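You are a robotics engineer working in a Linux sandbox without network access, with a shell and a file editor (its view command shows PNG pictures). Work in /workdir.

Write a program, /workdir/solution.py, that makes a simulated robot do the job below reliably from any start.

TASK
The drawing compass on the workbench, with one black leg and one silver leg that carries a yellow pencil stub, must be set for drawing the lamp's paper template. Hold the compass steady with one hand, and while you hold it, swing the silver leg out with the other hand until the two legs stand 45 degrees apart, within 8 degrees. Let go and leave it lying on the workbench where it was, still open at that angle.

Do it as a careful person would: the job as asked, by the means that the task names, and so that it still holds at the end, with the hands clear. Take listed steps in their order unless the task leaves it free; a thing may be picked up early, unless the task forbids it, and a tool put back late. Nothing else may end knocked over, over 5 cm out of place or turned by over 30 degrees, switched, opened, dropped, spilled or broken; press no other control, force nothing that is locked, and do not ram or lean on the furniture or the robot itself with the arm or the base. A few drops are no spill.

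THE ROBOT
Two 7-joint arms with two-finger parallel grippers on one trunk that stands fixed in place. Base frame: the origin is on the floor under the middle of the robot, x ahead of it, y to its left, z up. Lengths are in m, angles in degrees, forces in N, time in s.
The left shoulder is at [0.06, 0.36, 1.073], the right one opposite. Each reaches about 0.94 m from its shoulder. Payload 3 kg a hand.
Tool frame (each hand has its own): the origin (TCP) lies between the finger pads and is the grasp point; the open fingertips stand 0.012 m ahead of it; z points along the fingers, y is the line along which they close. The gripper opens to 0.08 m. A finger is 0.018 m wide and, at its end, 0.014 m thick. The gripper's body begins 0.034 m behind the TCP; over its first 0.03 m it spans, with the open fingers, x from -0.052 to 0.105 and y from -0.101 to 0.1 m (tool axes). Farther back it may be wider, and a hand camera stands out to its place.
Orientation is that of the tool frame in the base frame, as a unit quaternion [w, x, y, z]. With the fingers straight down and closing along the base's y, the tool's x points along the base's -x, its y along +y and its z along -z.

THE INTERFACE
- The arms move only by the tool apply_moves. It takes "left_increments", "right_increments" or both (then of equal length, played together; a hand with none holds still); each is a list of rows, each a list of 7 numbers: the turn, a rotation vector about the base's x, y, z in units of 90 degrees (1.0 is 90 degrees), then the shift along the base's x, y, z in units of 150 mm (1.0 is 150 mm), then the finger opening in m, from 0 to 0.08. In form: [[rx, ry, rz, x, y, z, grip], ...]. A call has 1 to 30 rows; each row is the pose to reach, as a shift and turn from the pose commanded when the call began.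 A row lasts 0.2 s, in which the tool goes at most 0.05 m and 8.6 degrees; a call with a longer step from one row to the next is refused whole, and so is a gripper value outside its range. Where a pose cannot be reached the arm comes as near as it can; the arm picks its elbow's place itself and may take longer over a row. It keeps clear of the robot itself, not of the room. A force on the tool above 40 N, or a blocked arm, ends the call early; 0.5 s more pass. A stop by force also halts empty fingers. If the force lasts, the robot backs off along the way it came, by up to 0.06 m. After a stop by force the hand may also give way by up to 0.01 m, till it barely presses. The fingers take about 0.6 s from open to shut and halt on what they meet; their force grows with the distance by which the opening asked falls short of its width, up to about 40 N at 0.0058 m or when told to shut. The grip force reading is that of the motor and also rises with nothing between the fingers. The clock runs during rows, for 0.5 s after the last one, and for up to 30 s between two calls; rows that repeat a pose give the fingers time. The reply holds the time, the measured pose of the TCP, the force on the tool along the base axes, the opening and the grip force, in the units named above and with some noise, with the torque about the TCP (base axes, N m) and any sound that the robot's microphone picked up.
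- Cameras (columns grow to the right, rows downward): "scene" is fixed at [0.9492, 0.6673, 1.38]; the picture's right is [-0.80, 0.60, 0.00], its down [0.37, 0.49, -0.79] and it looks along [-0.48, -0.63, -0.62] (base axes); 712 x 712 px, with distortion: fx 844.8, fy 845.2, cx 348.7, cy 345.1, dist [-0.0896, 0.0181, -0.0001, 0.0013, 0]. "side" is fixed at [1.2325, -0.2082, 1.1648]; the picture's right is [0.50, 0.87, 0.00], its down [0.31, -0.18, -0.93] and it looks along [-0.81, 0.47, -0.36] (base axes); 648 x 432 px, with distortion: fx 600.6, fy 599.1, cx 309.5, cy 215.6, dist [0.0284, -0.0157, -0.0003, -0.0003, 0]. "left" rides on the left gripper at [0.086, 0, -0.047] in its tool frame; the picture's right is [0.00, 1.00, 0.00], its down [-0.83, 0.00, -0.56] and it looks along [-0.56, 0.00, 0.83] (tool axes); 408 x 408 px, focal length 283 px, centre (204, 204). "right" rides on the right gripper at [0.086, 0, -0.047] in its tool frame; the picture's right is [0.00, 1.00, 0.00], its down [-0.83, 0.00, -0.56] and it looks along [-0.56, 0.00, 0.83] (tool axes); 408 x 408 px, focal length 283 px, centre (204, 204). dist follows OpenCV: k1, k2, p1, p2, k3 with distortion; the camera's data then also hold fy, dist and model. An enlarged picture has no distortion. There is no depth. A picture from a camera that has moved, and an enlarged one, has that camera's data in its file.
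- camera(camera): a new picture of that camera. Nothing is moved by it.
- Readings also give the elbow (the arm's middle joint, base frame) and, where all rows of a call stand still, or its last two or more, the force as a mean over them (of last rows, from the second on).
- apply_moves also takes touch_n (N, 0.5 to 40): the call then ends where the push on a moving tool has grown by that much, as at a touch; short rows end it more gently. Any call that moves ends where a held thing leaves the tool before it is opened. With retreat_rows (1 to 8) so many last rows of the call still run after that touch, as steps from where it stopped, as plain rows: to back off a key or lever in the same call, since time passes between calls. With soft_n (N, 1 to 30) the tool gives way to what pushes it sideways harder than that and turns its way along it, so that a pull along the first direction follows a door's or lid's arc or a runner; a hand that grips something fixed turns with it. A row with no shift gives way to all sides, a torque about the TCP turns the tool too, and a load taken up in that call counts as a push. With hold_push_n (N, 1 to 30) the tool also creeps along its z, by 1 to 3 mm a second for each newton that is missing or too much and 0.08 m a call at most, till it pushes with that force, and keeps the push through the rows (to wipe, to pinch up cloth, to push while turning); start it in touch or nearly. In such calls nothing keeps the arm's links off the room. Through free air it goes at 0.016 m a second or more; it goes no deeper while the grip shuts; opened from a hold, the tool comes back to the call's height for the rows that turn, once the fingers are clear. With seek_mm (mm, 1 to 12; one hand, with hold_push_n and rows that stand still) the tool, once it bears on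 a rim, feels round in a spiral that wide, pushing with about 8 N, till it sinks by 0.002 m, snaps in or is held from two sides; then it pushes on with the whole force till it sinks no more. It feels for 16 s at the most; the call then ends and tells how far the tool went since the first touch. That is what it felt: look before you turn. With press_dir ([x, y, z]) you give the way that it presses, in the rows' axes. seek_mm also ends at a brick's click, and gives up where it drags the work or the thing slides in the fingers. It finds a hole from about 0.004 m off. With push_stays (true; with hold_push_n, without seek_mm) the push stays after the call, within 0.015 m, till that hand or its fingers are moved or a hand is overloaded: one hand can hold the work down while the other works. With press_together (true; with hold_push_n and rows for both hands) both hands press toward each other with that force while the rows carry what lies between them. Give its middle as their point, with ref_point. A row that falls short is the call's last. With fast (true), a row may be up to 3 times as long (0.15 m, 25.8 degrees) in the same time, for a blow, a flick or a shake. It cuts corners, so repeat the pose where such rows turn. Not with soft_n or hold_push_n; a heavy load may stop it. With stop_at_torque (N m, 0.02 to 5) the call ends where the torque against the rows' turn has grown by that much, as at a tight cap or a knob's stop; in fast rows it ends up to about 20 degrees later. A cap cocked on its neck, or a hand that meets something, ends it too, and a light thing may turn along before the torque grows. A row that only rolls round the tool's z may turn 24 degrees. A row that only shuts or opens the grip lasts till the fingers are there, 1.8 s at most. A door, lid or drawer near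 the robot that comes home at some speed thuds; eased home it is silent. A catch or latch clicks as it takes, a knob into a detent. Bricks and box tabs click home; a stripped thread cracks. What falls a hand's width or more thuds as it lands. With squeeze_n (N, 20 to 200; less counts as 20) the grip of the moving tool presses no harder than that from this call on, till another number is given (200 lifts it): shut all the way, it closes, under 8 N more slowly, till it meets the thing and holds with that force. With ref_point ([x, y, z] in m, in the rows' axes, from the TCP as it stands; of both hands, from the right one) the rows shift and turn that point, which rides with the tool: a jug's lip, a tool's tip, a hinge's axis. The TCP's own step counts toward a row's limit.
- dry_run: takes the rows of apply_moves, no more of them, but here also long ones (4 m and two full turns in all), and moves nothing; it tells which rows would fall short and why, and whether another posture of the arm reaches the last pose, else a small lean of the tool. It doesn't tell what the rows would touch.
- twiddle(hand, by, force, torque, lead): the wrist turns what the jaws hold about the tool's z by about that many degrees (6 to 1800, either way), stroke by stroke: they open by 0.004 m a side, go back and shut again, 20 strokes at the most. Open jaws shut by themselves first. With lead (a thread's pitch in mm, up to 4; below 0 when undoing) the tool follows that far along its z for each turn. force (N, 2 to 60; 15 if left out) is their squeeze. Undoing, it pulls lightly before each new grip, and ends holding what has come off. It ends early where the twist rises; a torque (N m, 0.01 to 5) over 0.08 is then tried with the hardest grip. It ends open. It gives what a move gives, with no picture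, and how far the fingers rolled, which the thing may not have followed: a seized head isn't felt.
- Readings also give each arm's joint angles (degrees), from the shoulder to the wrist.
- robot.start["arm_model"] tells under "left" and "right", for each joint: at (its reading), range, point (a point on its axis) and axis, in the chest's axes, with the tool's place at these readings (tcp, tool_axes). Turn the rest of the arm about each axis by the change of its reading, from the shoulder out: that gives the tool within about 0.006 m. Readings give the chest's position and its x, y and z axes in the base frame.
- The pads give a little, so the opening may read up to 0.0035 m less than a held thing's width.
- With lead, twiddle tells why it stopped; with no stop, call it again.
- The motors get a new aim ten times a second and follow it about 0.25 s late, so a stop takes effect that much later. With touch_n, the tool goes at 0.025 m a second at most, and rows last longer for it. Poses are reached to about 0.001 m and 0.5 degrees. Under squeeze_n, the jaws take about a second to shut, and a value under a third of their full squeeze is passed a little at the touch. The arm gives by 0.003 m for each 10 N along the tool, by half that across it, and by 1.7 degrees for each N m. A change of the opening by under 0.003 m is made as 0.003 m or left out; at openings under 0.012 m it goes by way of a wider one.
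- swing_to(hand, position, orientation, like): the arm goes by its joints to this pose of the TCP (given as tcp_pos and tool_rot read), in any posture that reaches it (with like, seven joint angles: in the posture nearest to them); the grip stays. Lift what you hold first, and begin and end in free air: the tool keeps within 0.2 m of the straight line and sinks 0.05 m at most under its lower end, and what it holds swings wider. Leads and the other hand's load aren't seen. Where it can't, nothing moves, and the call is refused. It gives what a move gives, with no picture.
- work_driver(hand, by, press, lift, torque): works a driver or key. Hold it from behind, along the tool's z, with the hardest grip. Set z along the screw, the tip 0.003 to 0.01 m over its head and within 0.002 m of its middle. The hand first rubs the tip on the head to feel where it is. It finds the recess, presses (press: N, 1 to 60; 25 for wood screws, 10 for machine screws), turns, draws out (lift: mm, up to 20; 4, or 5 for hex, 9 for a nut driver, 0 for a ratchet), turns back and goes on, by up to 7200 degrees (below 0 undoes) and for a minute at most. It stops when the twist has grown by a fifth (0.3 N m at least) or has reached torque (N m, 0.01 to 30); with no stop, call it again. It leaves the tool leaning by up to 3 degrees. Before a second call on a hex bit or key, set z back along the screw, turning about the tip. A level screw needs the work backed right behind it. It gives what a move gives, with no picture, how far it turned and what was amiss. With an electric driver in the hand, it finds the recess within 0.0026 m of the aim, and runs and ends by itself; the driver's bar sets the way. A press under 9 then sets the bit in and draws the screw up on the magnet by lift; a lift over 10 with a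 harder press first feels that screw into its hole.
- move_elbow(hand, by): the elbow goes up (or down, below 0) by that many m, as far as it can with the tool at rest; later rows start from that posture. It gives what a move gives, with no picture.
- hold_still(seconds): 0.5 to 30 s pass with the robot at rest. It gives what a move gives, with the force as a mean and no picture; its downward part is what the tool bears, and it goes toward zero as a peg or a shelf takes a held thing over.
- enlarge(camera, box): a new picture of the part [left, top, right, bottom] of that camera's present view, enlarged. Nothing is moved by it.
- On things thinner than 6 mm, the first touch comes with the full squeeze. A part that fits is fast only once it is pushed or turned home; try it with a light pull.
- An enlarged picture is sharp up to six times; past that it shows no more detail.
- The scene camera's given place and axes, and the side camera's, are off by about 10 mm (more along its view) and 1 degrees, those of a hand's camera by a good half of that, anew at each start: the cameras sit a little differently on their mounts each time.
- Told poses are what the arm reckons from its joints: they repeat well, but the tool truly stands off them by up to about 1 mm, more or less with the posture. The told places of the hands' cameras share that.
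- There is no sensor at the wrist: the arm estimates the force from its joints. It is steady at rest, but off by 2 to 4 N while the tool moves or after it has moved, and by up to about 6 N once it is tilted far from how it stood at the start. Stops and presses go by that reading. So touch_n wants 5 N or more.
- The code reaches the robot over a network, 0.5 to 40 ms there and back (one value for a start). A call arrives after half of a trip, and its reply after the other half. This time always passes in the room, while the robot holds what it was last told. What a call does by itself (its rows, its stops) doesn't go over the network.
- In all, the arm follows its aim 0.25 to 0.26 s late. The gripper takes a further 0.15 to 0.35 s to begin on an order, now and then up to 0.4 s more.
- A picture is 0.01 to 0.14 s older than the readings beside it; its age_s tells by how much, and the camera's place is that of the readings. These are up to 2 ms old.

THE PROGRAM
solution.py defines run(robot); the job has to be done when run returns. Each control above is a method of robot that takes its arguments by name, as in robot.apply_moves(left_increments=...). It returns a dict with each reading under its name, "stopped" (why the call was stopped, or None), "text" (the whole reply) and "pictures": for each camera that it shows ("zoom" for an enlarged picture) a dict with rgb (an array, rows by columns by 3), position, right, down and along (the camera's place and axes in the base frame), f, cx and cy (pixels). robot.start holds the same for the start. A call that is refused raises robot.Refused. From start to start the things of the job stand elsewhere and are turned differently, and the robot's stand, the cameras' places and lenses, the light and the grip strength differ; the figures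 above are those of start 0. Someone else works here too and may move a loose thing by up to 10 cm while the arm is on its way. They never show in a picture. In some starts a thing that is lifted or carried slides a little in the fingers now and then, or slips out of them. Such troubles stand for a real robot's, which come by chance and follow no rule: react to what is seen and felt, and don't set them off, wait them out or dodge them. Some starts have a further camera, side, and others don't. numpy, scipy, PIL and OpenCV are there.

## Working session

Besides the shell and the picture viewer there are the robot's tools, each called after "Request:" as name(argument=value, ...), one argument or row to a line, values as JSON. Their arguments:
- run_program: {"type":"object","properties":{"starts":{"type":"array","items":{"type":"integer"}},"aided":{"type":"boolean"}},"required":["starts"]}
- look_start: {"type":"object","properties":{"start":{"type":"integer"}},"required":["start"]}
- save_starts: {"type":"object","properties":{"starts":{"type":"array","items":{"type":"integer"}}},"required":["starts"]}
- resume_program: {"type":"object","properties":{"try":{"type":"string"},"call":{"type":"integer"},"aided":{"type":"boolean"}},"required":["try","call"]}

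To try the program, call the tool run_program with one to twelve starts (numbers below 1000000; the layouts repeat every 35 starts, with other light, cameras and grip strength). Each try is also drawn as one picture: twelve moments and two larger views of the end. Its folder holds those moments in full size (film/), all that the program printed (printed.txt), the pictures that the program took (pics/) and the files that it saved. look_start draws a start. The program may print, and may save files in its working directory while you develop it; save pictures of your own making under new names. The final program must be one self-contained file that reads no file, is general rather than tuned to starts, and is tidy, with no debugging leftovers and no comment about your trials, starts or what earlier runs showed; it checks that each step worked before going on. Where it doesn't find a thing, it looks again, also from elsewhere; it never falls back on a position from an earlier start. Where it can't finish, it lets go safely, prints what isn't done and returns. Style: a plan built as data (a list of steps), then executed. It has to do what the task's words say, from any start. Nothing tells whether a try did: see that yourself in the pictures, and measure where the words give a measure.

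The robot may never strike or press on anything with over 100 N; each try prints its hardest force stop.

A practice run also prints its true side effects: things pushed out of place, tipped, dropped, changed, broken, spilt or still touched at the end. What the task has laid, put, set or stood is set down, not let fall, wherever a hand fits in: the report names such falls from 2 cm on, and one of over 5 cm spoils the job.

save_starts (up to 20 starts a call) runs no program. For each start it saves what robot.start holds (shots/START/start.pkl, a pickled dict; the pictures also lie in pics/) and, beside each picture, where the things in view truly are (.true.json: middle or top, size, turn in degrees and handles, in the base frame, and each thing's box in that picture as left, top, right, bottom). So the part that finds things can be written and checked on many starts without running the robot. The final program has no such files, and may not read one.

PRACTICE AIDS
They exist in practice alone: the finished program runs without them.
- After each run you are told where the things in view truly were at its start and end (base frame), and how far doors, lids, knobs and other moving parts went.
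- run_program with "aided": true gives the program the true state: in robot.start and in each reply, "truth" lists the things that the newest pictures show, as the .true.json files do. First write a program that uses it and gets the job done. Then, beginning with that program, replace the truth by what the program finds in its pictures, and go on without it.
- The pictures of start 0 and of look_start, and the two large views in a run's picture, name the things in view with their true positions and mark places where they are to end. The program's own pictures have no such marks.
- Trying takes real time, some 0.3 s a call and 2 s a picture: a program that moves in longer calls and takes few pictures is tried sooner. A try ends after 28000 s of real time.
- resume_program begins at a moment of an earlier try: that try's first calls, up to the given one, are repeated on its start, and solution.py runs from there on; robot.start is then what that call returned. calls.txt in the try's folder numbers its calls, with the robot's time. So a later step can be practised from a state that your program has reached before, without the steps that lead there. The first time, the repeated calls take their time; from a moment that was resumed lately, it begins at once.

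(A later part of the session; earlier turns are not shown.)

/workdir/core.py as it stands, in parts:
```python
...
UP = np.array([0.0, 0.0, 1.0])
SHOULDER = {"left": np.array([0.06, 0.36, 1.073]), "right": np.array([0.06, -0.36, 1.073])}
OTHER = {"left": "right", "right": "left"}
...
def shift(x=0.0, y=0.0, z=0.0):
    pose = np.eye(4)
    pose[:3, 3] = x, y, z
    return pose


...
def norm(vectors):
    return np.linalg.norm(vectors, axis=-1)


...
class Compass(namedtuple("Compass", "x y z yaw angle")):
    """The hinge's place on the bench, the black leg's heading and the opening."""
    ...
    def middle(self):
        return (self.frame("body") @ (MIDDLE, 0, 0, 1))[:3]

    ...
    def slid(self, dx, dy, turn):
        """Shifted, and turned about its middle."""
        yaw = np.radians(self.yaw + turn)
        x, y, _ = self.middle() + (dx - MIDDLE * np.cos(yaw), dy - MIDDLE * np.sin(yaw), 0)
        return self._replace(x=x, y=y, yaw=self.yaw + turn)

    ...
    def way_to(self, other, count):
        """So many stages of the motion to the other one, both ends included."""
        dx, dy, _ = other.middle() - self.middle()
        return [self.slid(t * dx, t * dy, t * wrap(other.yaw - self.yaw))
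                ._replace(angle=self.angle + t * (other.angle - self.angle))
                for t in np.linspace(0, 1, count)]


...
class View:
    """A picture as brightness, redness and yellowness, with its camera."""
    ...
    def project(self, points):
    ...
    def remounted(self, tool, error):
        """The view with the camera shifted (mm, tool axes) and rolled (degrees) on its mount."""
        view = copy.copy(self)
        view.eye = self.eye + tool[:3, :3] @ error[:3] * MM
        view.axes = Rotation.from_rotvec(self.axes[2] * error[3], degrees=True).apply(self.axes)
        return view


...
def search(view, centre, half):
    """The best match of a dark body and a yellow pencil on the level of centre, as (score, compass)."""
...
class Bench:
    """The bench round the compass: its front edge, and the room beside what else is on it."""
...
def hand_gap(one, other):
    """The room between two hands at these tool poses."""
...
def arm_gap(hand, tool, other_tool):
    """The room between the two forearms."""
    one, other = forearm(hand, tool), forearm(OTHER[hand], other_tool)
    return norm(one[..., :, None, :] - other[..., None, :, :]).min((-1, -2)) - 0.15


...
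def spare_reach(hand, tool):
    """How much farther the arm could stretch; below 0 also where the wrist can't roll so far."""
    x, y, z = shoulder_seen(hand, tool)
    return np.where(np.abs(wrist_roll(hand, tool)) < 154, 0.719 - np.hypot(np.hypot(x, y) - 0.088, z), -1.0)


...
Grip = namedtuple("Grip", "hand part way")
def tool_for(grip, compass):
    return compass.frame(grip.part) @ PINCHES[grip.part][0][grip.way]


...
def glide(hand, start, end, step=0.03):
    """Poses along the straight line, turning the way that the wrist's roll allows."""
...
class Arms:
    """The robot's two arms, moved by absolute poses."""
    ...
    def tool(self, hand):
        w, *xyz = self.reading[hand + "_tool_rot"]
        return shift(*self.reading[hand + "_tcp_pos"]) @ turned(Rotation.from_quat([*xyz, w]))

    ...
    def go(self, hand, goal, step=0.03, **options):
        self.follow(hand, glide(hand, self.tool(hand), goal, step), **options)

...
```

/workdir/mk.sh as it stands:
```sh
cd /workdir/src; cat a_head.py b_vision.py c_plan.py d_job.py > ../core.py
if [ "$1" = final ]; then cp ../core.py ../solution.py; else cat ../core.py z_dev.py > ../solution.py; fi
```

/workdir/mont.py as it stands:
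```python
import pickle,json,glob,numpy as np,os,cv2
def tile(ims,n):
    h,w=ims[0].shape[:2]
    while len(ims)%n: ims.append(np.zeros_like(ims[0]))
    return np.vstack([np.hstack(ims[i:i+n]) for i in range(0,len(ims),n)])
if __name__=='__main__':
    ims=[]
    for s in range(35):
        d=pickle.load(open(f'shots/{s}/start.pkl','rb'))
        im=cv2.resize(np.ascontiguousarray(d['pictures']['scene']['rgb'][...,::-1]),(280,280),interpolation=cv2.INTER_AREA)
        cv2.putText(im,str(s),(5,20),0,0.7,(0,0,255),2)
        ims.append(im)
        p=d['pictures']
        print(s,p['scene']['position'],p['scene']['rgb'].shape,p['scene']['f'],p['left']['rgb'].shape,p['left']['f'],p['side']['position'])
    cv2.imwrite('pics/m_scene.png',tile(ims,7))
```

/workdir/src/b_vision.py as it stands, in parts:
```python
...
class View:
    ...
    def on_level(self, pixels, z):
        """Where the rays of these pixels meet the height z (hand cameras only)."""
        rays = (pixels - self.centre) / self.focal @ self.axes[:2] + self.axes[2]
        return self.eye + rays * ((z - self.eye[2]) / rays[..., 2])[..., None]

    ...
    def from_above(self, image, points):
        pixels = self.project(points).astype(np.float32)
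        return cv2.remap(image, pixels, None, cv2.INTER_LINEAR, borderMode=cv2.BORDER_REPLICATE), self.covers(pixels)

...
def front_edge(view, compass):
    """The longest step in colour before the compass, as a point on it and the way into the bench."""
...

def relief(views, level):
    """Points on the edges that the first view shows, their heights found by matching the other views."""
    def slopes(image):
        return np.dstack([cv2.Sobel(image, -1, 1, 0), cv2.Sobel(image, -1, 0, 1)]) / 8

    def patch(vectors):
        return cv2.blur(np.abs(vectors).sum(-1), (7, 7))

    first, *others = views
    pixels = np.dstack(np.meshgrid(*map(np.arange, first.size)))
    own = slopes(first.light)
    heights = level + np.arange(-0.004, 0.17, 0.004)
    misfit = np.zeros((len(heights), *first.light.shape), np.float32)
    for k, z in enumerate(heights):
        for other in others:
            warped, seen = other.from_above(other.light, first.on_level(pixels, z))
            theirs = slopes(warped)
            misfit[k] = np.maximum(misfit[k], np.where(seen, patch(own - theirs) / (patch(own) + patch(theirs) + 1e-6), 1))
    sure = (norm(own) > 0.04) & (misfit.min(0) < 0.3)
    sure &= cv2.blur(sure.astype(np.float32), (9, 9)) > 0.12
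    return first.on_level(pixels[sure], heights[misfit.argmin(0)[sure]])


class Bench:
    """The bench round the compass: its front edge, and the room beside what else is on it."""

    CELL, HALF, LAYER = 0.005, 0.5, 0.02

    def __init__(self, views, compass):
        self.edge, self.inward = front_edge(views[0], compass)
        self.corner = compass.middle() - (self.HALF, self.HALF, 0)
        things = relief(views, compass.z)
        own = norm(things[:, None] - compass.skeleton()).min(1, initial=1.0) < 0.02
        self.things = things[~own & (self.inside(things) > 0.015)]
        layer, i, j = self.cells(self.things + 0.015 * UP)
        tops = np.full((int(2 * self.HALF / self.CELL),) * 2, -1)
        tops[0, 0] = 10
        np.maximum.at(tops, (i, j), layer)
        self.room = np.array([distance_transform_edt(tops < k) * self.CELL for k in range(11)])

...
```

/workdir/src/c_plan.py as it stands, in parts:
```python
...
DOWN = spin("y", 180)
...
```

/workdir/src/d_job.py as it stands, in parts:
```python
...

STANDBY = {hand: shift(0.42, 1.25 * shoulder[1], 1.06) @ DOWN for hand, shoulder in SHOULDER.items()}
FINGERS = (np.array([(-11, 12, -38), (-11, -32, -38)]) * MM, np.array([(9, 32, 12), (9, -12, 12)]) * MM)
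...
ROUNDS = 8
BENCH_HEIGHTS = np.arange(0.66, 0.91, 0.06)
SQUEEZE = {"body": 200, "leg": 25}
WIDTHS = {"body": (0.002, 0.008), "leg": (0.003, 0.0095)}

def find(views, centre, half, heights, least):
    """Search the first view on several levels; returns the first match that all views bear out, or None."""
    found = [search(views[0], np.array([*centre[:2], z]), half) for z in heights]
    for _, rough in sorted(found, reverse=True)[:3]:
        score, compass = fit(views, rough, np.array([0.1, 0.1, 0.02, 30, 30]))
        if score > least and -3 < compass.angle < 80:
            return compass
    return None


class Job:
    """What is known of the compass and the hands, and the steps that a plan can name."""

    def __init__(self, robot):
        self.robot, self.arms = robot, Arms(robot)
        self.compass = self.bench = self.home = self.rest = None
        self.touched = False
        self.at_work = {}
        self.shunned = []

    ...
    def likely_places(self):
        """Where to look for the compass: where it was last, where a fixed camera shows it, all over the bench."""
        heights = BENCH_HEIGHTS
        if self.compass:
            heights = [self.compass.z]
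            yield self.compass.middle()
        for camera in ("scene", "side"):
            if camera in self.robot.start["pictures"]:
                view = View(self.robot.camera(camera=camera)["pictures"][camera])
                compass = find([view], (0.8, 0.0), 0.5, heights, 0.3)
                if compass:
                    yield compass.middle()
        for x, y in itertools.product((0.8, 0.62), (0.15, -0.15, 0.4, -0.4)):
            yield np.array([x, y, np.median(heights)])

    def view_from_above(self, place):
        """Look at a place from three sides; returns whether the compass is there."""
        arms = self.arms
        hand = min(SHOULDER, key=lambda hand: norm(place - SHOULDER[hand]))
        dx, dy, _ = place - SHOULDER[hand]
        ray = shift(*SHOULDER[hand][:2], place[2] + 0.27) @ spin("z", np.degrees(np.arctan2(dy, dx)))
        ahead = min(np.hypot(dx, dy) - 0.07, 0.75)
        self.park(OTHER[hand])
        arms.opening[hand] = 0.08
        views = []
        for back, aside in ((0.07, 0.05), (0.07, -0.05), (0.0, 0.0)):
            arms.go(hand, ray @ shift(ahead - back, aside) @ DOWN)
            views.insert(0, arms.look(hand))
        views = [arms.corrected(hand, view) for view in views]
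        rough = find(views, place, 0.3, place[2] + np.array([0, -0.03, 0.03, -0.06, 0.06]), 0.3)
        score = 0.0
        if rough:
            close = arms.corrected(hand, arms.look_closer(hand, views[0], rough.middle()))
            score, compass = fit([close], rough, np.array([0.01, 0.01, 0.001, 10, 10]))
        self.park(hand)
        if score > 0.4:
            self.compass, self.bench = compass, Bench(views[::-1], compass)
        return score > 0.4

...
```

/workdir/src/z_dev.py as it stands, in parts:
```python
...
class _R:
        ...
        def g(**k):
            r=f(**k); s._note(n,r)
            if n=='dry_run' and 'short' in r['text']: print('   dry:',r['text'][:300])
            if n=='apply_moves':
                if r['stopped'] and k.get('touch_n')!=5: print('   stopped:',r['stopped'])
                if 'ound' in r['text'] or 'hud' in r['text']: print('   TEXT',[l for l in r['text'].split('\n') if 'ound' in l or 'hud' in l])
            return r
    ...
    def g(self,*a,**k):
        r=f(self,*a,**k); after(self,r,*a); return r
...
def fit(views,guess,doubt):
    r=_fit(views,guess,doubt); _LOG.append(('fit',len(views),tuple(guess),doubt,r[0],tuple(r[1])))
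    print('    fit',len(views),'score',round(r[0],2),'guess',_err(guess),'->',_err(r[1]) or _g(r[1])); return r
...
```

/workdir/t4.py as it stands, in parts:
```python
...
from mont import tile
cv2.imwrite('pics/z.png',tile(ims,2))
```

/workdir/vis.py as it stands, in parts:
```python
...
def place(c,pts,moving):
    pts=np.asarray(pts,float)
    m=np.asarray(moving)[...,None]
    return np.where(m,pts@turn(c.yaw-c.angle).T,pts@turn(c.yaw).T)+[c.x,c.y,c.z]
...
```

```bash
cd /workdir/src && python3 - <<'E'
s=open('d_job.py').read()
s=s.replace('''BENCH_HEIGHTS = np.arange(0.66, 0.91, 0.06)
''','''BENCH_HEIGHTS = np.arange(0.66, 0.91, 0.03)
''')
s=s.replace('''STANDBY = {hand: shift(0.42, 1.25 * shoulder[1], 1.06) @ DOWN''','''ALOFT = 1.06
STANDBY = {hand: shift(0.42, 1.25 * shoulder[1], ALOFT) @ DOWN''')
a=s.index('def find('); b=s.index('class Job')
s=s[:a]+'''def find(views, centre, half, heights):
    """Search the first view on several levels; returns the match that all views bear out best, or None."""
    found = sorted((search(views[0], np.array([*centre[:2], z]), half) for z in heights), reverse=True)
    score, compass = max(fit(views, rough, np.array([0.1, 0.1, 0.02, 30, 30])) for _, rough in found[:3])
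    return compass if score > 0.3 and -3 < compass.angle < 80 else None


'''+s[b:]
s=s.replace('''        heights = BENCH_HEIGHTS
        if self.compass:
            heights = [self.compass.z]
            yield''','''        if self.compass:
            yield''')
s=s.replace("find([view], (0.8, 0.0), 0.5, heights, 0.3)","find([view], (0.8, 0.0), 0.5, self.heights[::2])")
s=s.replace("np.median(heights)])","np.median(self.heights)])")
s=s.replace("place[2] + 0.27)","ALOFT)")
s=s.replace("find(views, place, 0.3, place[2] + np.array([0, -0.03, 0.03, -0.06, 0.06]), 0.3)","find(views, place, 0.3, self.heights)")
s=s.replace("self.compass, self.bench = compass, Bench(views[::-1], compass)","self.compass, self.heights, self.bench = compass, [compass.z], Bench(views[::-1], compass)")
s=s.replace("        self.touched = False\n","        self.heights = BENCH_HEIGHTS\n        self.touched = False\n")
open('d_job.py','w').write(s)
E
cd ..; sh mk.sh; python3 -c "import solution"
```

```text
(no output)
```

Request:
run_program(
  starts=[29,0],
  aided=true,
)

```text
start 29: the program ran to its end; ended at 110 s after 42 calls; force stops 0; side effects: none; picture: runs/007_start29/film.png
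truly, at the start (base frame, m): drawing compass middle [0.777, -0.017, 0.786], turned -97.0 degrees; compass leg middle [0.751, -0.029, 0.786], turned to 12.0 degrees (shut 0.0, open 75.0); pipe lamp body middle [0.958, 0.31, 0.836], turned -114.0 degrees
truly, at the end (base frame, m): drawing compass middle [0.772, -0.014, 0.786], turned -100.0 degrees; compass leg middle [0.72, 0.002, 0.786], turned to 42.4 degrees (shut 0.0, open 75.0)
truly, parts that move: compass leg turns from 0 (shut) to 75 (open) degrees: 12 at the start, 12 to 42.4 on the way, 42.4 at the end
    fit 1 score 0.9 guess [-39.3, 45.0, 60.0, 1.0, 0.0] -> [-18.3, 14.4, 22.1, 0.1, 0.3]
    fit 1 score 0.88 guess [-0.6, -3.1, 0.0, 1.0, 4.0] -> [-17.7, 13.3, 20.8, 0.1, 0.4]
    fit 1 score 0.91 guess [-73.3, 96.3, 120.0, -3.0, -4.0] -> [-19.0, 15.5, 23.5, 0.1, 0.3]
    fit 3 score 0.88 guess [-3.8, 3.6, 0.0, 1.0, 0.0] -> [-3.3, 3.1, 1.6, 0.2, -0.1]
    fit 3 score 0.88 guess [-12.5, 12.6, -30.0, 1.0, 0.0] -> [-3.3, 3.1, 1.6, 0.2, -0.1]
    fit 3 score 0.88 guess [2.3, -5.7, 30.0, -3.0, -4.0] -> [-3.3, 3.1, 1.7, 0.2, -0.1]
    fit 1 score 0.97 guess [-3.3, 3.1, 1.6, 0.2, -0.1] -> [-2.9, 3.1, 2.0, 0.2, 0.0]
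survey (0.780 -0.015 263 12) err [-2.9, 3.1, 2.0, 0.2, 0.0] edge 0.588 0.03 inside 0.183 things 3991 t 31.2
plan [('take', 'r:leg:out14r0'), ('take', 'l:body:in36r0'), ('swing', 'r:leg:out14r0'), ('leave', 'left'), ('leave', 'right')]
    fit 1 score 0.96 guess [-2.9, 3.1, 2.0, 0.2, 0.0] -> [-0.1, -0.2, 2.1, 0.0, -0.6]
    feel -1.8
  take r:leg:out14r0 t=51.6 w=0.0799,0.006 g=0.0,21.1 Mz=-0.18,-0.12 true=(0.777 -0.015 -97 12) err=[1.9, 0.1, 2.1, 0.0, -0.6]
    fit 1 score 0.82 guess [1.9, 0.0, 2.1, -1.0, -0.6] -> [-3.8, 0.7, 2.0, -1.1, -0.9]
    feel -2.2
  take l:body:in36r0 t=69.1 w=0.0055,0.006 g=33.8,20.8 Mz=-0.02,-0.01 true=(0.777 -0.015 -97 12) err=[-3.8, 0.6, 2.0, -0.1, -0.9]
  swing r:leg:out14r0 t=75.3 w=0.0055,0.006 g=33.8,21.0 Mz=-0.37,-0.14 true=(0.772 -0.015 -100 42) err=[-4.2, 2.4, 2.0, 2.9, 2.6]
  leave left t=85.6 w=0.0235,0.006 g=0.0,21.1 Mz=-0.11,-0.01 true=(0.772 -0.014 -100 42) err=[-3.2, 2.5, 2.0, 2.9, 2.6]
  leave right t=94.5 w=0.0235,0.024 g=0.1,0.1 Mz=-0.11,-0.04 true=(0.772 -0.015 -100 42) err=[-4.2, 2.4, 2.0, 2.9, 2.6]
    fit 3 score 0.78 guess [-5.3, 0.8, 2.0, 0.0, -2.4] -> [-4.6, 3.3, 1.5, -0.2, -0.0]
    fit 1 score 0.98 guess [-4.6, 3.3, 1.5, -0.2, -0.0] -> [-3.8, 3.2, 2.0, -0.3, -0.4]
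survey (0.776 -0.011 260 42) err [-3.8, 3.2, 2.0, -0.3, -0.4] edge 0.583 0.0 inside 0.172 things 3912 t 109.5
plan []
Done: the compass lies in its place, open at 42 degrees.
cpu 31

start 0: the program ran to its end; ended at 272 s after 87 calls; force stops 0; side effects: none; picture: runs/007_start0/film.png
truly, at the start (base frame, m): drawing compass middle [0.766, 0.197, 0.786], turned -155.0 degrees; compass leg middle [0.743, 0.213, 0.786], turned to 12.0 degrees (shut 0.0, open 75.0)
truly, at the end (base frame, m): drawing compass middle [0.766, 0.193, 0.786], turned -159.0 degrees; compass leg middle [0.753, 0.246, 0.786], turned to 41.9 degrees (shut 0.0, open 75.0)
truly, parts that move: compass leg turns from 0 (shut) to 75 (open) degrees: 12 at the start, 12 to 41.9 on the way, 41.9 at the end
oes with the tool turned by [15.0, 0.0, 4.0] degrees about the base axes)
Setback: the right arm can't make that move.
  leave right t=115.5 w=0.0053,0.0241 g=40.3,0.1 Mz=0.18,0.1 true=(0.809 0.113 -95 12) err=[1.1, -2.5, 2.6, 0.2, -0.7]
  slide l:body:out0r0 (0.769 0.197 205 12) t=124.0 w=0.0053,0.0241 g=40.2,0.0 Mz=-0.15,0.13 true=(0.770 0.195 -156 12) err=[0.4, -2.7, 2.6, 0.7, -0.7]
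  leave left t=135.8 w=0.0243,0.0241 g=0.1,0.0 Mz=0.09,0.17 true=(0.770 0.195 -156 12) err=[0.4, -2.7, 2.6, 0.7, -0.7]
    fit 3 score 0.76 guess [-0.9, 2.3, 2.9, -4.0, -4.0] -> [-3.5, 1.9, 1.4, 0.3, -0.1]
    fit 1 score 0.93 guess [-3.5, 1.9, 1.4, 0.3, -0.1] -> [-2.8, 1.9, 2.1, 0.2, -0.1]
survey (0.773 0.194 204 12) err [-2.8, 1.9, 2.1, 0.2, -0.1] edge 0.626 0.0 inside 0.149 things 4898 t 148.2
plan [('take', 'l:leg:out19r0'), ('slide', 'l:leg:out19r0', '(0.633 0.234 114 12)'), ('take', 'r:body:out14r0'), ('swing', 'l:leg:out19r0'), ('leave', 'right'), ('slide', 'l:leg:out19r0', '(0.769 0.189 205 45)'), ('leave', 'left')]
    fit 1 score 0.83 guess [-2.8, 1.9, 2.1, 0.2, -0.1] -> [1.0, -0.6, 2.1, 0.2, -0.6]
    feel -1.8
  take l:leg:out19r0 t=193.7 w=0.0059,0.0241 g=24.3,0.1 Mz=0.07,0.11 true=(0.770 0.195 -155 12) err=[1.4, 0.3, 2.1, -0.8, -0.6]
  slide l:leg:out19r0 (0.633 0.234 114 12) t=205.7 w=0.0059,0.0241 g=24.2,0.0 Mz=0.17,0.06 true=(0.634 0.233 115 12) err=[1.8, 0.8, 2.1, -0.8, -0.6]
    fit 1 score 0.65 guess [2.7, 0.3, 2.1, -0.8, -0.6] -> [-0.6, 0.7, 1.9, 0.7, -0.5]
    feel -1.4
  take r:body:out14r0 t=223.2 w=0.0059,0.0053 g=24.5,40.0 Mz=0.15,0.08 true=(0.634 0.232 115 12) err=[-0.6, 0.7, 1.9, 0.7, -0.5]
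  swing l:leg:out19r0 t=229.3 w=0.0059,0.0056 g=24.5,39.9 Mz=0.25,-0.31 true=(0.638 0.232 113 42) err=[0.1, 2.5, 1.9, 2.7, 3.2]
  leave right t=239.6 w=0.0059,0.0236 g=24.8,0.1 Mz=0.11,0.09 true=(0.638 0.233 112 42) err=[-0.3, 1.5, 1.9, 3.7, 3.1]
  slide l:leg:out19r0 (0.769 0.189 205 45) t=251.7 w=0.0059,0.0236 g=24.4,0.0 Mz=0.16,0.07 true=(0.766 0.193 -159 42) err=[-1.2, 1.2, 1.9, 3.7, 3.1]
  leave left t=259.7 w=0.0239,0.0236 g=0.0,0.0 Mz=-0.18,0.16 true=(0.767 0.193 -159 42) err=[-0.2, 0.9, 1.9, 3.7, 3.1]
    fit 3 score 0.73 guess [-3.6, 1.1, 2.1, -5.0, -5.9] -> [-2.6, 1.5, 1.9, -0.3, -0.3]
    fit 1 score 0.96 guess [-2.6, 1.5, 1.9, -0.3, -0.3] -> [-2.4, 1.5, 2.2, -0.3, -0.5]
survey (0.770 0.192 201 41) err [-2.4, 1.5, 2.2, -0.3, -0.5] edge 0.637 0.0 inside 0.139 things 4505 t 272.0
plan []
Done: the compass lies in its place, open at 41 degrees.
cpu 113
```

```bash
cd /workdir; head -24 runs/007_start0/printed.txt | cut -c1-420; cat > tb.py <<'E'
import sys,pickle
from core import *
from mont import tile
def load(run):
    L=pickle.load(open(f'runs/{run}/log.pkl','rb')); out=[]
    for i,e in enumerate(L):
        if e[0]=='pic':
            d=dict(cam=e[1],pic=e[2],truth=Compass(*e[3]) if e[3] else None)
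            if i+1<len(L) and L[i+1][0]=='look': d.update(hand=L[i+1][1],tool=L[i+1][2],other=L[i+1][3],width=L[i+1][4],error=L[i+1][5])
            if i+2<len(L) and L[i+2][0]=='fit' and L[i+2][1]==1 and 'hand' in d: d.update(guess=Compass(*L[i+2][2]),score=L[i+2][4],got=Compass(*L[i+2][5]))
            out.append(d)
    return out
if __name__=='__main__':
    ims=[]
    for run in sys.argv[1:]:
        D=[d for d in load(run) if 'hand' in d][:3]; V=[View(d['pic']).remounted(d['tool'],D[-1]['error']) for d in D]
        c=D[0]['truth']._replace(z=0.782); B=Bench(V,c); im=cv2.resize(D[0]['pic']['rgb'][...,::-1],None,fx=1.5,fy=1.5)
        for p in B.things:
            h=(p[2]-c.z); u=V[0].project(p)*1.5; cv2.circle(im,(int(u[0]),int(u[1])),0,(0,0,255) if h>.05 else (0,200,255) if h>.012 else (255,0,0),-1)
        a,b=(V[0].project(B.edge+k*np.cross(B.inward,UP))*1.5 for k in (-.3,.3)); cv2.line(im,tuple(a.astype(int)),tuple(b.astype(int)),(0,255,0),1)
        cv2.putText(im,run,(5,15),0,.5,(0,255,255)); ims.append(im)
    cv2.imwrite('pics/z.png',tile(ims,min(3,len(ims))))
E
python3 tb.py 007_start0 007_start29
```

```text
    fit 1 score 0.81 guess [6.1, -17.7, 0.0, -1.0, -4.0] -> [5.1, -15.5, -0.3, 0.3, -0.2]
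    fit 1 score 0.86 guess [-31.1, -50.1, 60.0, -1.0, -4.0] -> [3.6, -16.8, 2.1, 0.3, -0.4]
    fit 1 score 0.81 guess [44.3, 16.9, -60.0, -1.0, 0.0] -> [6.9, -13.9, -3.2, 0.3, -0.1]
    fit 3 score 0.8 guess [-1.3, -1.4, 0.0, -1.0, -4.0] -> [-2.3, 1.6, 2.4, -0.3, -0.2]
    fit 3 score 0.8 guess [11.3, -10.0, 30.0, -1.0, -4.0] -> [-2.3, 1.6, 2.4, -0.3, -0.2]
    fit 3 score 0.8 guess [-15.0, 10.6, -30.0, -1.0, 0.0] -> [-2.3, 1.6, 2.3, -0.3, -0.2]
    fit 1 score 0.92 guess [-2.3, 1.6, 2.3, -0.3, -0.2] -> [-2.0, 1.7, 2.9, -0.3, -0.2]
survey (0.769 0.197 205 12) err [-2.0, 1.7, 2.9, -0.3, -0.2] edge 0.636 0.0 inside 0.134 things 3816 t 30.7
plan [('take', 'l:body:out0r0'), ('slide', 'l:body:out0r0', '(0.809 0.117 265 12)'), ('take', 'r:leg:out19r0'), ('swing', 'r:leg:out19r0'), ('leave', 'right'), ('slide', 'l:body:out0r0', '(0.769 0.173 205 45)'), ('leave', 'left')]
    fit 1 score 0.46 guess [-2.0, 1.7, 2.9, -0.3, -0.2] -> [-3.1, -2.3, 2.8, -0.1, -1.4]
    feel -2.4
  take l:body:out0r0 t=80.0 w=0.0053,0.08 g=39.6,0.1 Mz=-0.06,0.07 true=(0.765 0.199 -155 12) err=[-3.2, -0.1, 2.8, -0.1, -1.4]
  slide l:body:out0r0 (0.809 0.117 265 12) t=88.5 w=0.0053,0.08 g=39.7,0.0 Mz=0.14,0.03 true=(0.808 0.113 -95 12) err=[-4.1, 1.1, 2.8, -0.3, -1.4]
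    fit 1 score 0.85 guess [-4.0, 0.1, 2.8, -0.3, -1.4] -> [1.1, -2.5, 2.6, 0.2, -0.7]
    feel -2.0
  take r:leg:out19r0 t=105.8 w=0.0053,0.006 g=39.9,32.9 Mz=0.18,-0.37 true=(0.809 0.113 -95 12) err=[1.1, -2.5, 2.6, 0.2, -0.7]
   dry: right hand would fall short: row 18, 19, 20, 21, 22, 23, 24, 25, 26, 27 (row 18: the arm would meet the other arm; short by 0.005 m and 3.0 degrees; no clear posture reaches the last pose from here; it does with the tool turned by [15.0, 0.0, 4.0] degrees about the base axes)
Setback: the right arm can't make that move.
  leave right t=115.5 w=0.0053,0.0241 g=40.3,0.1 Mz=0.18,0.1 true=(0.809 0.113 -95 12) err=[1.1, -2.5, 2.6, 0.2, -0.7]
  slide l:body:out0r0 (0.769 0.197 205 12) t=124.0 w=0.0053,0.0241 g=40.2,0.0 Mz=-0.15,0.13 true=(0.770 0.195 -156 12) err=[0.4, -2.7, 2.6, 0.7, -0.7]
  leave left t=135.8 w=0.0243,0.0241 g=0.1,0.0 Mz=0.09,0.17 true=(0.770 0.195 -156 12) err=[0.4, -2.7, 2.6, 0.7, -0.7]
    fit 3 score 0.76 guess [-0.9, 2.3, 2.9, -4.0, -4.0] -> [-3.5, 1.9, 1.4, 0.3, -0.1]
    fit 1 score 0.93 guess [-3.5, 1.9, 1.4, 0.3, -0.1] -> [-2.8, 1.9, 2.1, 0.2, -0.1]
survey (0.773 0.194 204 12) err [-2.8, 1.9, 2.1, 0.2, -0.1] edge 0.626 0.0 inside 0.149 things 4898 t 148.2
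```

View /workdir/pics/z.png

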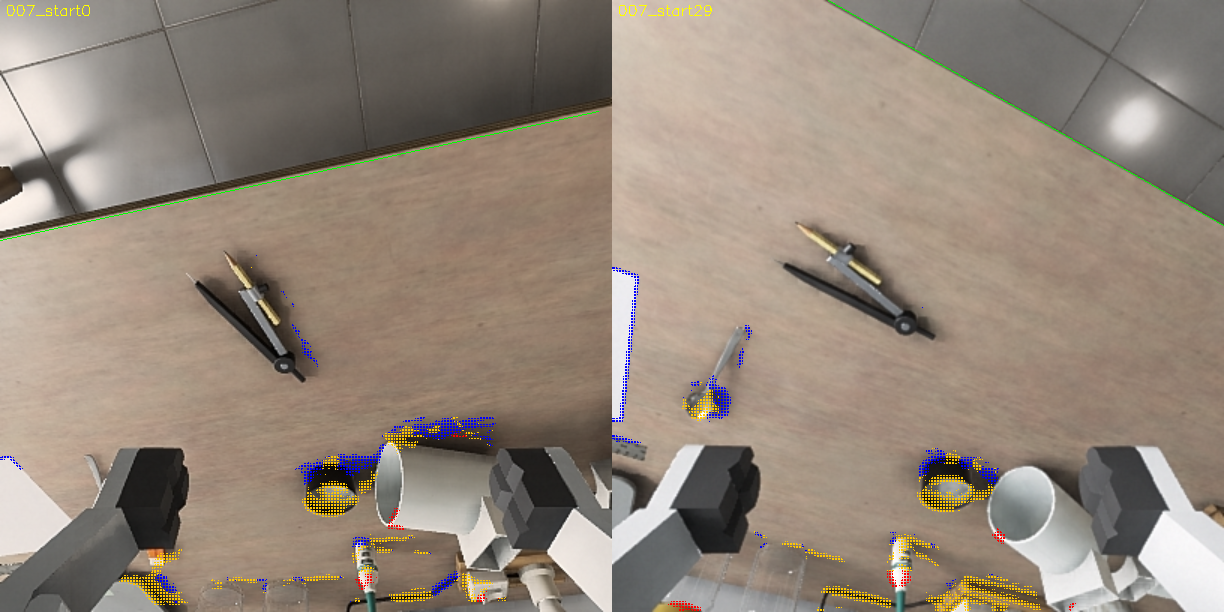

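```bash
cd /workdir; python3 - <<'E'
s=open('src/b_vision.py').read()
a=s.index('def relief('); b=s.index('class Bench')
s=s[:a]+'''def relief(views, level):
    """Points on the edges that the first view shows, their heights found by matching the other views.

    Edges are changes of colour and sharp changes of brightness, which leaves shadows out.
    """
    def marks(view):
        return np.dstack([view.light - cv2.GaussianBlur(view.light, (0, 0), 2), 5 * cv2.GaussianBlur(view.red, (0, 0), 0.7)])

    def slopes(image):
        return np.dstack([cv2.Sobel(image, -1, 1, 0), cv2.Sobel(image, -1, 0, 1)]) / 8

    def patch(vectors):
        return cv2.blur(np.abs(vectors).sum(-1), (7, 7))

    first, *others = views
    pixels = np.dstack(np.meshgrid(*map(np.arange, first.size)))
    own = slopes(marks(first))
    heights = level + np.arange(-0.004, 0.17, 0.004)
    misfit = np.zeros((len(heights), *first.light.shape), np.float32)
    for other in others:
        image = marks(other)
        for k, z in enumerate(heights):
            warped, seen = other.from_above(image, first.on_level(pixels, z))
            theirs = slopes(warped)
            misfit[k] += np.where(seen, patch(own - theirs) / (patch(own) + patch(theirs) + 1e-6), 1) / len(others)
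    sure = (norm(own) > max(0.035, 4 * np.median(norm(own)))) & (misfit.min(0) < 0.36)
    sure &= cv2.blur(sure.astype(np.float32), (9, 9)) > 0.12
    return first.on_level(pixels[sure], heights[misfit.argmin(0)[sure]])


'''+s[b:]
s=s.replace("front_edge(views[0], compass)","front_edge(views[-1], compass)")
open('src/b_vision.py','w').write(s)
s=open('src/d_job.py').read()
s=s.replace("Bench(views[::-1], compass)","Bench(views, compass)")
open('src/d_job.py','w').write(s)
s=open('tb.py').read()
s=s.replace("if 'hand' in d][:3];","if 'hand' in d][:3][::-1];").replace("D[-1]['error']","D[0]['error']")
open('tb.py','w').write(s)
E
sh mk.sh; time python3 tb.py 007_start0 007_start29
```

```text
real	0m4.206s
user	0m4.273s
sys	0m0.207s
```

View /workdir/pics/z.png

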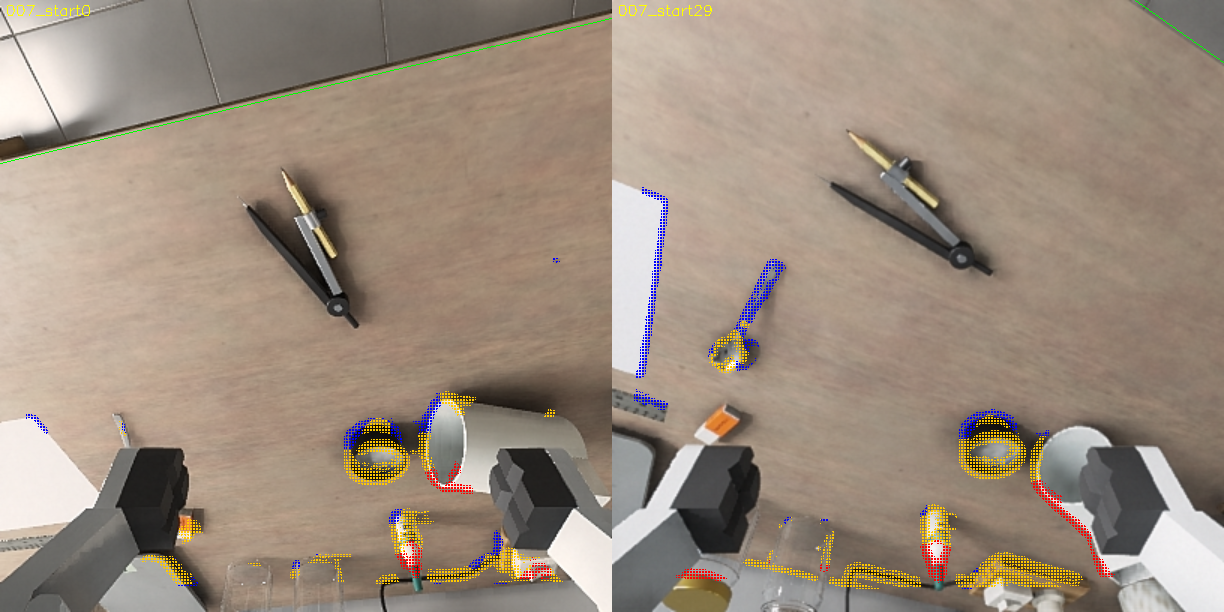

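```bash
cd /workdir; cat > x_dry.py <<'E'

def run(robot):
    import pickle,re
    A=Arms(robot)
    for h in SHOULDER: A.go(h,STANDBY[h])
    rng=np.random.default_rng(0); out=[]
    good=[3,4,5,6,12,13,14]
    while len(out)<420:
        c=Compass(0,0,0.78,rng.uniform(-180,180),12); c=c.slid(*(np.array([rng.uniform(.6,.86),rng.uniform(-.22,.3)])-c.middle()[:2]),0); o=c._replace(angle=50)
        H=rng.choice(['left','right']); gh=Grip(H,'body',3*rng.choice(good)); gm=Grip(OTHER[H],'leg',3*rng.choice(good))
        th=tool_for(gh,c); tm=[tool_for(gm,s) for s in c.way_to(o,4)]
        if spare_reach(H,th)<.002 or min(spare_reach(gm.hand,t) for t in tm)<.002: continue
        hg=min(hand_gap(th,t) for t in tm); ag=min(arm_gap(H,th,t) for t in tm)
        if hg<.008 or ag<-.01: continue
        rows={}
        for h,t,other,tail in ((H,th,tm[0],[th]*4),(gm.hand,tm[0],th,tm)):
            d=(t-other)[:3,3]; via=shift(*(d/norm(d)*.08+[0,0,.05]))@t
            P=glide(h,A.tool(h),via); P=[P[int(i)] for i in np.linspace(0,len(P)-1,5)[1:]]
            rows.update(A.rows(h,P+tail))
        r=robot.dry_run(**rows)
        out.append((tuple(c),tuple(gh),tuple(gm),hg,ag,r['text']))
    pickle.dump(out,open('dry.pkl','wb'))
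E
cat core.py x_dry.py > solution.py
```

```text
(no output)
```

Request:
run_program(
  starts=[2],
  aided=true,
)

```text
start 2: the program ran to its end; ended at 12 s after 422 calls; force stops 0; side effects: none; picture: runs/008_start2/film.png
truly, at the start (base frame, m): drawing compass middle [0.696, -0.003, 0.786], turned -73.0 degrees; compass leg middle [0.677, -0.025, 0.786], turned to 12.0 degrees (shut 0.0, open 75.0); pipe lamp body middle [0.958, 0.31, 0.836], turned -114.0 degrees; small powder cup middle [0.973, 0.178, 0.796], turned -90.0 degrees
truly, at the end (base frame, m): drawing compass middle [0.696, -0.003, 0.786], turned -73.0 degrees; compass leg middle [0.677, -0.025, 0.786], turned to 12.0 degrees (shut 0.0, open 75.0)
truly, parts that move: compass leg turns from 0 (shut) to 75 (open) degrees: 12 at the start, 12 to 12 on the way, 12 at the end
```

```bash
cd /workdir; cat > tdry.py <<'E'
import pickle,re,collections
from core import *
D=pickle.load(open('runs/008_start2/dry.pkl','rb'))
st=[(True,l) for l in (-30,-20,-10,0,8,14,19)]+[(False,l) for l in (-19,-10,0,10,19,25,31,36)]
nm=lambda g:('out' if st[g[2]//3][0] else 'in')+str(st[g[2]//3][1])
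print(collections.Counter(re.sub(r'[\d.,\-\[\] ]+',' ',d[5])[:110] for d in D))
T=collections.defaultdict(lambda:[0,0])
for c,gh,gm,hg,ag,t in D:
    bad='short' in t; T[nm(gh),nm(gm)][bad]+=1
    if bad: print(np.round(Compass(*c).middle()[:2],2),round(c[3]),gh[0],nm(gh),nm(gm),round(hg*1e3),round(ag*1e3),t[:130])
print(dict(T))
print(np.histogram([d[4]*1e3 for d in D if 'short' not in d[5]],np.arange(-10,140,10))[0])
print(np.histogram([d[4]*1e3 for d in D if 'short' in d[5]],np.arange(-10,140,10))[0])
E
python3 tdry.py | cut -c1-900 | tail -75
```

```text
[0.65 0.1 ] -10 left out19 out8 20 27 right hand would fall short: row 4 (row 4: the arm is stretched; short by 0.017 m and 4.0 degrees; another posture of the arm reac
[0.68 0.  ] -106 left out19 out8 20 30 right hand would fall short: row 8 (row 8: the arm would meet the other arm; short by 0.011 m and 6.0 degrees; another posture of 
[0.67 0.12] 45 right in36 out8 23 33 left hand would fall short: row 6, 7, 8 (row 6: the arm would meet the other arm; short by 0.012 m and 6.0 degrees; another postur
[0.72 0.07] -99 left out8 out14 17 15 right hand would fall short: row 8 (row 8: the arm would meet the other arm; short by 0.022 m and 11.0 degrees; another posture of
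[ 0.64 -0.21] -29 left in25 out14 12 40 left hand would fall short: row 4, 5, 6, 7, 8 (row 4: joint 7 at its end (1 is at the shoulder); short by 0.013 m and 25.0 degrees
[0.6  0.01] 44 right out19 out14 28 5 left hand would fall short: row 8 (row 8: the arm would meet the other arm; short by 0.013 m and 186.0 degrees; another posture of
[ 0.65 -0.04] 162 right out19 out14 28 36 right hand would fall short: row 4 (row 4: the arm is stretched; short by 0.025 m and 7.0 degrees; another posture of the arm reac
[ 0.63 -0.2 ] -51 left in25 out14 12 95 left hand would fall short: row 5, 6, 7, 8 (row 5: joint 7 at its end (1 is at the shoulder); short by 0.034 m and 0.0 degrees; an
[0.7  0.03] -31 left in25 out19 18 104 right hand would fall short: row 4 (row 4: the arm is stretched; short by 0.008 m and 2.0 degrees; another posture of the arm reac
[0.69 0.03] 75 right out19 out0 9 18 left hand would fall short: row 8 (row 8: the arm would meet the other arm; short by 0.018 m and 9.0 degrees; another posture of t
[0.72 0.08] 94 right out19 out0 9 26 left hand would fall short: row 8 (row 8: the arm would meet the other arm; short by 0.006 m and 3.0 degrees; another posture of t
[0.65 0.13] 40 right in36 out19 39 21 left hand would fall short: row 7, 8 (row 7: the arm would meet the other arm; short by 0.012 m and 6.0 degrees; another posture o
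[ 0.66 -0.03] 164 right out14 out14 23 23 right hand would fall short: row 4 (row 4: the arm is stretched; short by 0.027 m and 8.0 degrees; another posture of the arm reac
[0.63 0.04] -4 left in36 out8 23 42 right hand would fall short: row 7, 8 (row 7: the arm would meet the other arm; short by 0.012 m and 6.0 degrees; another posture 
[ 0.73 -0.08] -20 left in25 out14 12 42 left hand would fall short: row 4, 5, 6, 7, 8 (row 4: joint 7 at its end (1 is at the shoulder); short by 0.009 m and 21.0 degrees
[0.61 0.01] -5 left out19 out0 9 -10 left hand would fall short: row 5 (row 5: the arm would meet the other arm; short by 0.018 m and 0.0 degrees; another posture of t
[ 0.7 -0.1] -21 left out14 out8 15 2 left hand would fall short: row 5, 6 (row 5: the arm would meet the other arm; short by 0.009 m and 0.0 degrees; another posture o
[ 0.74 -0.04] -24 left in36 out8 23 76 right hand would fall short: row 4, 8 (row 4: the arm is stretched; short by 0.02 m and 5.0 degrees; another posture of the arm re
[ 0.71 -0.13] 137 right out0 out14 10 19 left hand would fall short: row 5, 8 (row 5: the arm would meet the other arm; short by 0.006 m and 0.0 degrees; another posture o
[ 0.73 -0.04] 144 right out8 out19 24 58 right hand would fall short: row 4, 5 (row 4: the arm is stretched; short by 0.025 m and 6.0 degrees; another posture of the arm r
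[0.72 0.16] -85 left out8 out8 9 4 right hand would fall short: row 7, 8 (row 7: the arm would meet the other arm; short by 0.008 m and 4.0 degrees; another posture 
[0.62 0.1 ] 157 right out14 out14 23 59 right hand would fall short: row 4 (row 4: the arm is stretched; short by 0.018 m and 4.0 degrees; another posture of the arm reac
[0.63 0.04] -106 left out8 out8 9 -8 right hand would fall short: row 6, 7, 8 (row 6: the arm would meet the other arm; short by 0.007 m and 4.0 degrees; another postu
[0.66 0.14] 43 right in36 out8 23 24 left hand would fall short: row 6, 7, 8 (row 6: the arm would meet the other arm; short by 0.018 m and 9.0 degrees; another postur
[ 0.63 -0.19] -11 left out14 in36 18 -9 right hand would fall short: row 4 (row 4: the arm is stretched; short by 0.018 m and 2.0 degrees; another posture of the arm reac
[ 0.61 -0.22] -108 left out0 out14 10 9 left hand would fall short: row 5 (row 5: the arm would meet the other arm; short by 0.013 m and 0.0 degrees; another posture of t
[ 0.69 -0.15] -116 left in25 out14 12 64 left hand would fall short: row 4 (row 4: the arm is stretched; short by 0.017 m and 2.0 degrees; another posture of the arm reach
[ 0.67 -0.16] -42 left in25 out14 12 84 left hand would fall short: row 5, 6, 7, 8 (row 5: joint 7 at its end (1 is at the shoulder); short by 0.084 m and 1.0 degrees; an
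[ 0.71 -0.04] -19 left in36 out19 39 82 right hand would fall short: row 4, 5, 8 (row 4: the arm is stretched; short by 0.029 m and 7.0 degrees; another posture of the ar
[0.68 0.08] -24 left in36 out0 17 77 left hand would fall short: row 5 (row 5: the arm would meet the other arm; short by 0.024 m and 0.0 degrees; another posture of t
[0.64 0.03] -113 left out19 out8 20 13 right hand would fall short: row 8 (row 8: the arm would meet the other arm; short by 0.014 m and 8.0 degrees; another posture of 
[0.65 0.13] -101 left out19 out8 20 19 right hand would fall short: row 8 (row 8: the arm would meet the other arm; short by 0.014 m and 8.0 degrees; another posture of 
[0.64 0.14] -77 left out14 out8 15 39 right hand would fall short: row 8 (row 8: the arm would meet the other arm; short by 0.012 m and 6.0 degrees; another posture of 
[ 0.74 -0.13] 163 right out8 out14 17 -8 right hand would fall short: row 4, 5 (row 4: the arm is stretched; short by 0.052 m and 15.0 degrees; another posture of the arm 
[ 0.65 -0.19] -29 left in25 out14 12 48 left hand would fall short: row 4, 5, 6, 7, 8 (row 4: joint 7 at its end (1 is at the shoulder); short by 0.011 m and 22.0 degrees
[ 0.83 -0.19] -40 left in36 out0 17 64 left hand would fall short: row 5, 6, 7, 8 (row 5: joint 7 at its end (1 is at the shoulder); short by 0.095 m and 2.0 degrees; an
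[ 0.61 -0.1 ] -18 left in25 out14 12 37 left hand would fall short: row 4, 5, 6, 7, 8 (row 4: joint 7 at its end (1 is at the shoulder); short by 0.012 m and 27.0 degrees
[ 0.73 -0.1 ] 155 right out8 out14 17 15 right hand would fall short: row 4, 5 (row 4: the arm is stretched; short by 0.031 m and 8.0 degrees; another posture of the arm r
[ 0.72 -0.11] -32 left in25 out14 12 68 left hand would fall short: row 4, 5, 6, 7, 8 (row 4: joint 7 at its end (1 is at the shoulder); short by 0.004 m and 9.0 degrees;
[ 0.61 -0.07] -4 left in31 out19 30 21 right hand would fall short: row 8 (row 8: the arm would meet the other arm; short by 0.016 m and 8.0 degrees; another posture of 
[0.66 0.28] -89 left out14 out8 15 2 right hand would fall short: row 6, 7, 8 (row 6: the arm would meet the other arm; short by 0.017 m and 8.0 degrees; another postu
[ 0.71 -0.02] 122 right out8 out8 9 23 left hand would fall short: row 8 (row 8: the arm would meet the other arm; short by 0.005 m and 3.0 degrees; another posture of t
[ 0.61 -0.12] -128 left out14 out14 23 5 right hand would fall short: row 8 (row 8: the arm would meet the other arm; short by 0.005 m and 2.0 degrees; another posture of 
[ 0.78 -0.08] -36 left out19 out8 20 51 right hand would fall short: row 4 (row 4: the arm is stretched; short by 0.016 m and 4.0 degrees; another posture of the arm reac
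[0.73 0.05] -92 left out14 out8 15 26 right hand would fall short: row 8 (row 8: the arm would meet the other arm; short by 0.016 m and 8.0 degrees; another posture of 
[ 0.7  -0.14] -116 left in36 out19 39 104 left hand would fall short: row 4 (row 4: the arm is stretched; short by 0.017 m and 2.0 degrees; another posture of the arm reach
[ 0.61 -0.09] -17 left out8 out14 17 0 left hand would fall short: row 5, 6 (row 5: the arm would meet the other arm; short by 0.009 m and 0.0 degrees; another posture o
[ 0.72 -0.22] -53 left in31 out14 23 113 left hand would fall short: row 5, 6, 7 (row 5: joint 7 at its end (1 is at the shoulder); short by 0.007 m and 0.0 degrees; anoth
[0.67 0.07] -96 left out8 out8 9 2 right hand would fall short: row 7, 8 (row 7: the arm would meet the other arm; short by 0.017 m and 8.0 degrees; another posture 
[ 0.68 -0.16] -9 left out14 in31 12 -10 right hand would fall short: row 4, 5 (row 4: the arm is stretched; short by 0.05 m and 4.0 degrees; another posture of the arm re
[ 0.69 -0.02] -104 left out8 out8 9 -1 right hand would fall short: row 7, 8 (row 7: the arm would meet the other arm; short by 0.013 m and 7.0 degrees; another posture 
[0.61 0.16] -27 left out19 in31 19 134 right hand would fall short: row 4 (row 4: the arm is stretched; short by 0.009 m and 1.0 degrees; another posture of the arm reac
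[0.68 0.26] -84 left out14 out14 23 32 right hand would fall short: row 8 (row 8: the arm would meet the other arm; short by 0.006 m and 3.0 degrees; another posture of 
[ 0.71 -0.18] -44 left in25 out19 18 94 left hand would fall short: row 5, 6, 7, 8 (row 5: joint 7 at its end (1 is at the shoulder); short by 0.094 m and 3.0 degrees; an
[0.69 0.12] -98 left out0 out19 14 0 right hand would fall short: row 7, 8 (row 7: the arm would meet the other arm; short by 0.009 m and 5.0 degrees; another posture 
[ 0.66 -0.19] -110 left out8 out14 17 27 left hand would fall short: row 5 (row 5: the arm would meet the other arm; short by 0.024 m and 0.0 degrees; another posture of t
[ 0.66 -0.15] 166 right out19 out14 28 2 right hand would fall short: row 4 (row 4: the arm is stretched; short by 0.014 m and 5.0 degrees; another posture of the arm reac
[ 0.69 -0.1 ] 166 right out8 out14 17 -6 right hand would fall short: row 4 (row 4: the arm is stretched; short by 0.022 m and 6.0 degrees; another posture of the arm reac
[0.76 0.08] -111 left out14 out14 23 0 right hand would fall short: row 8 (row 8: the arm would meet the other arm; short by 0.007 m and 4.0 degrees; another posture of 
[ 0.71 -0.03] -28 left out19 out19 33 69 right hand would fall short: row 4 (row 4: the arm is stretched; short by 0.014 m and 4.0 degrees; another posture of the arm reac
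[0.69 0.18] -74 left out19 out8 20 52 right hand would fall short: row 8 (row 8: the arm would meet the other arm; short by 0.008 m and 4.0 degrees; another posture of 
[0.6  0.03] 28 right in36 out0 17 5 left hand would fall short: row 5, 7, 8 (row 5: the arm would meet the other arm; short by 0.013 m and 0.0 degrees; another postur
[0.62 0.12] -1 left out8 out14 17 0 left hand would fall short: row 5 (row 5: the arm would meet the other arm; short by 0.007 m and 0.0 degrees; another posture of t
[ 0.75 -0.11] -21 left in25 out14 12 37 left hand would fall short: row 4, 5, 6, 7, 8 (row 4: joint 7 at its end (1 is at the shoulder); short by 0.011 m and 23.0 degrees
[ 0.68 -0.15] -25 left in31 out19 30 61 left hand would fall short: row 4, 5, 6, 7, 8 (row 4: joint 7 at its end (1 is at the shoulder); short by 0.007 m and 15.0 degrees
[ 0.75 -0.17] -28 left in31 out14 23 54 left hand would fall short: row 4, 5, 6, 7, 8 (row 4: joint 7 at its end (1 is at the shoulder); short by 0.008 m and 17.0 degrees
[0.62 0.16] 51 right in36 out0 17 30 left hand would fall short: row 6, 7, 8 (row 6: the arm would meet the other arm; short by 0.012 m and 6.0 degrees; another postur
[0.66 0.01] -7 left out19 out14 28 16 right hand would fall short: row 4 (row 4: the arm is stretched; short by 0.022 m and 6.0 degrees; another posture of the arm reac
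[ 0.74 -0.12] -36 left out19 in31 19 98 right hand would fall short: row 4, 5 (row 4: the arm is stretched; short by 0.032 m and 3.0 degrees; another posture of the arm r
[0.62 0.11] 169 right out0 out19 14 22 left hand would fall short: row 5 (row 5: the arm would meet the other arm; short by 0.006 m and 0.0 degrees; another posture of t
[ 0.62 -0.1 ] -9 left in31 out19 30 28 left hand would fall short: row 4 (row 4: joint 7 at its end (1 is at the shoulder); short by 0.013 m and 31.0 degrees; another po
[0.71 0.11] -102 left out8 out14 17 2 right hand would fall short: row 7, 8 (row 7: the arm would meet the other arm; short by 0.011 m and 6.0 degrees; another posture 
{('in36', 'out0'): [8, 5], ('out14', 'in36'): [6, 1], ('in25', 'out14'): [11, 12], ('in31', 'out14'): [9, 2], ('in36', 'out19'): [10, 5], ('in31', 'out8'): [16, 1], ('out19', 'out8'): [21, 8], ('out8', 'out8'): [11, 5], ('out14', 'out14'): [13, 5], ('out8', 'out19'): [25, 1], ('in36', 'out8'): [17, 5], ('in31', 'out19'): [12, 3], ('out19', 'out14'): [18, 6], ('out8', 'in36'): [6, 0], ('out14', 'out19'): [16, 0], ('out0', 'out14'): [15, 2], ('out19', 'out19'): [20, 1], ('out19', 'in31'): [5, 2], ('in36', 'out14'): [12, 0], ('out14', 'out8'): [18, 5], ('out0', 'out19'): [12, 2], ('in25', 'out19'): [15, 2], ('out19', 'out0'): [17, 5], ('out8', 'out14'): [6, 8], ('out14', 'in31'): [9, 1], ('out19', 'in36'): [5, 0]}
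[ 6 13 13 48 11 38 36 24 26 23 25 17 20 21]
[ 9 13 10 18  8  5  6  5  3  3  3  2  1  0]
```

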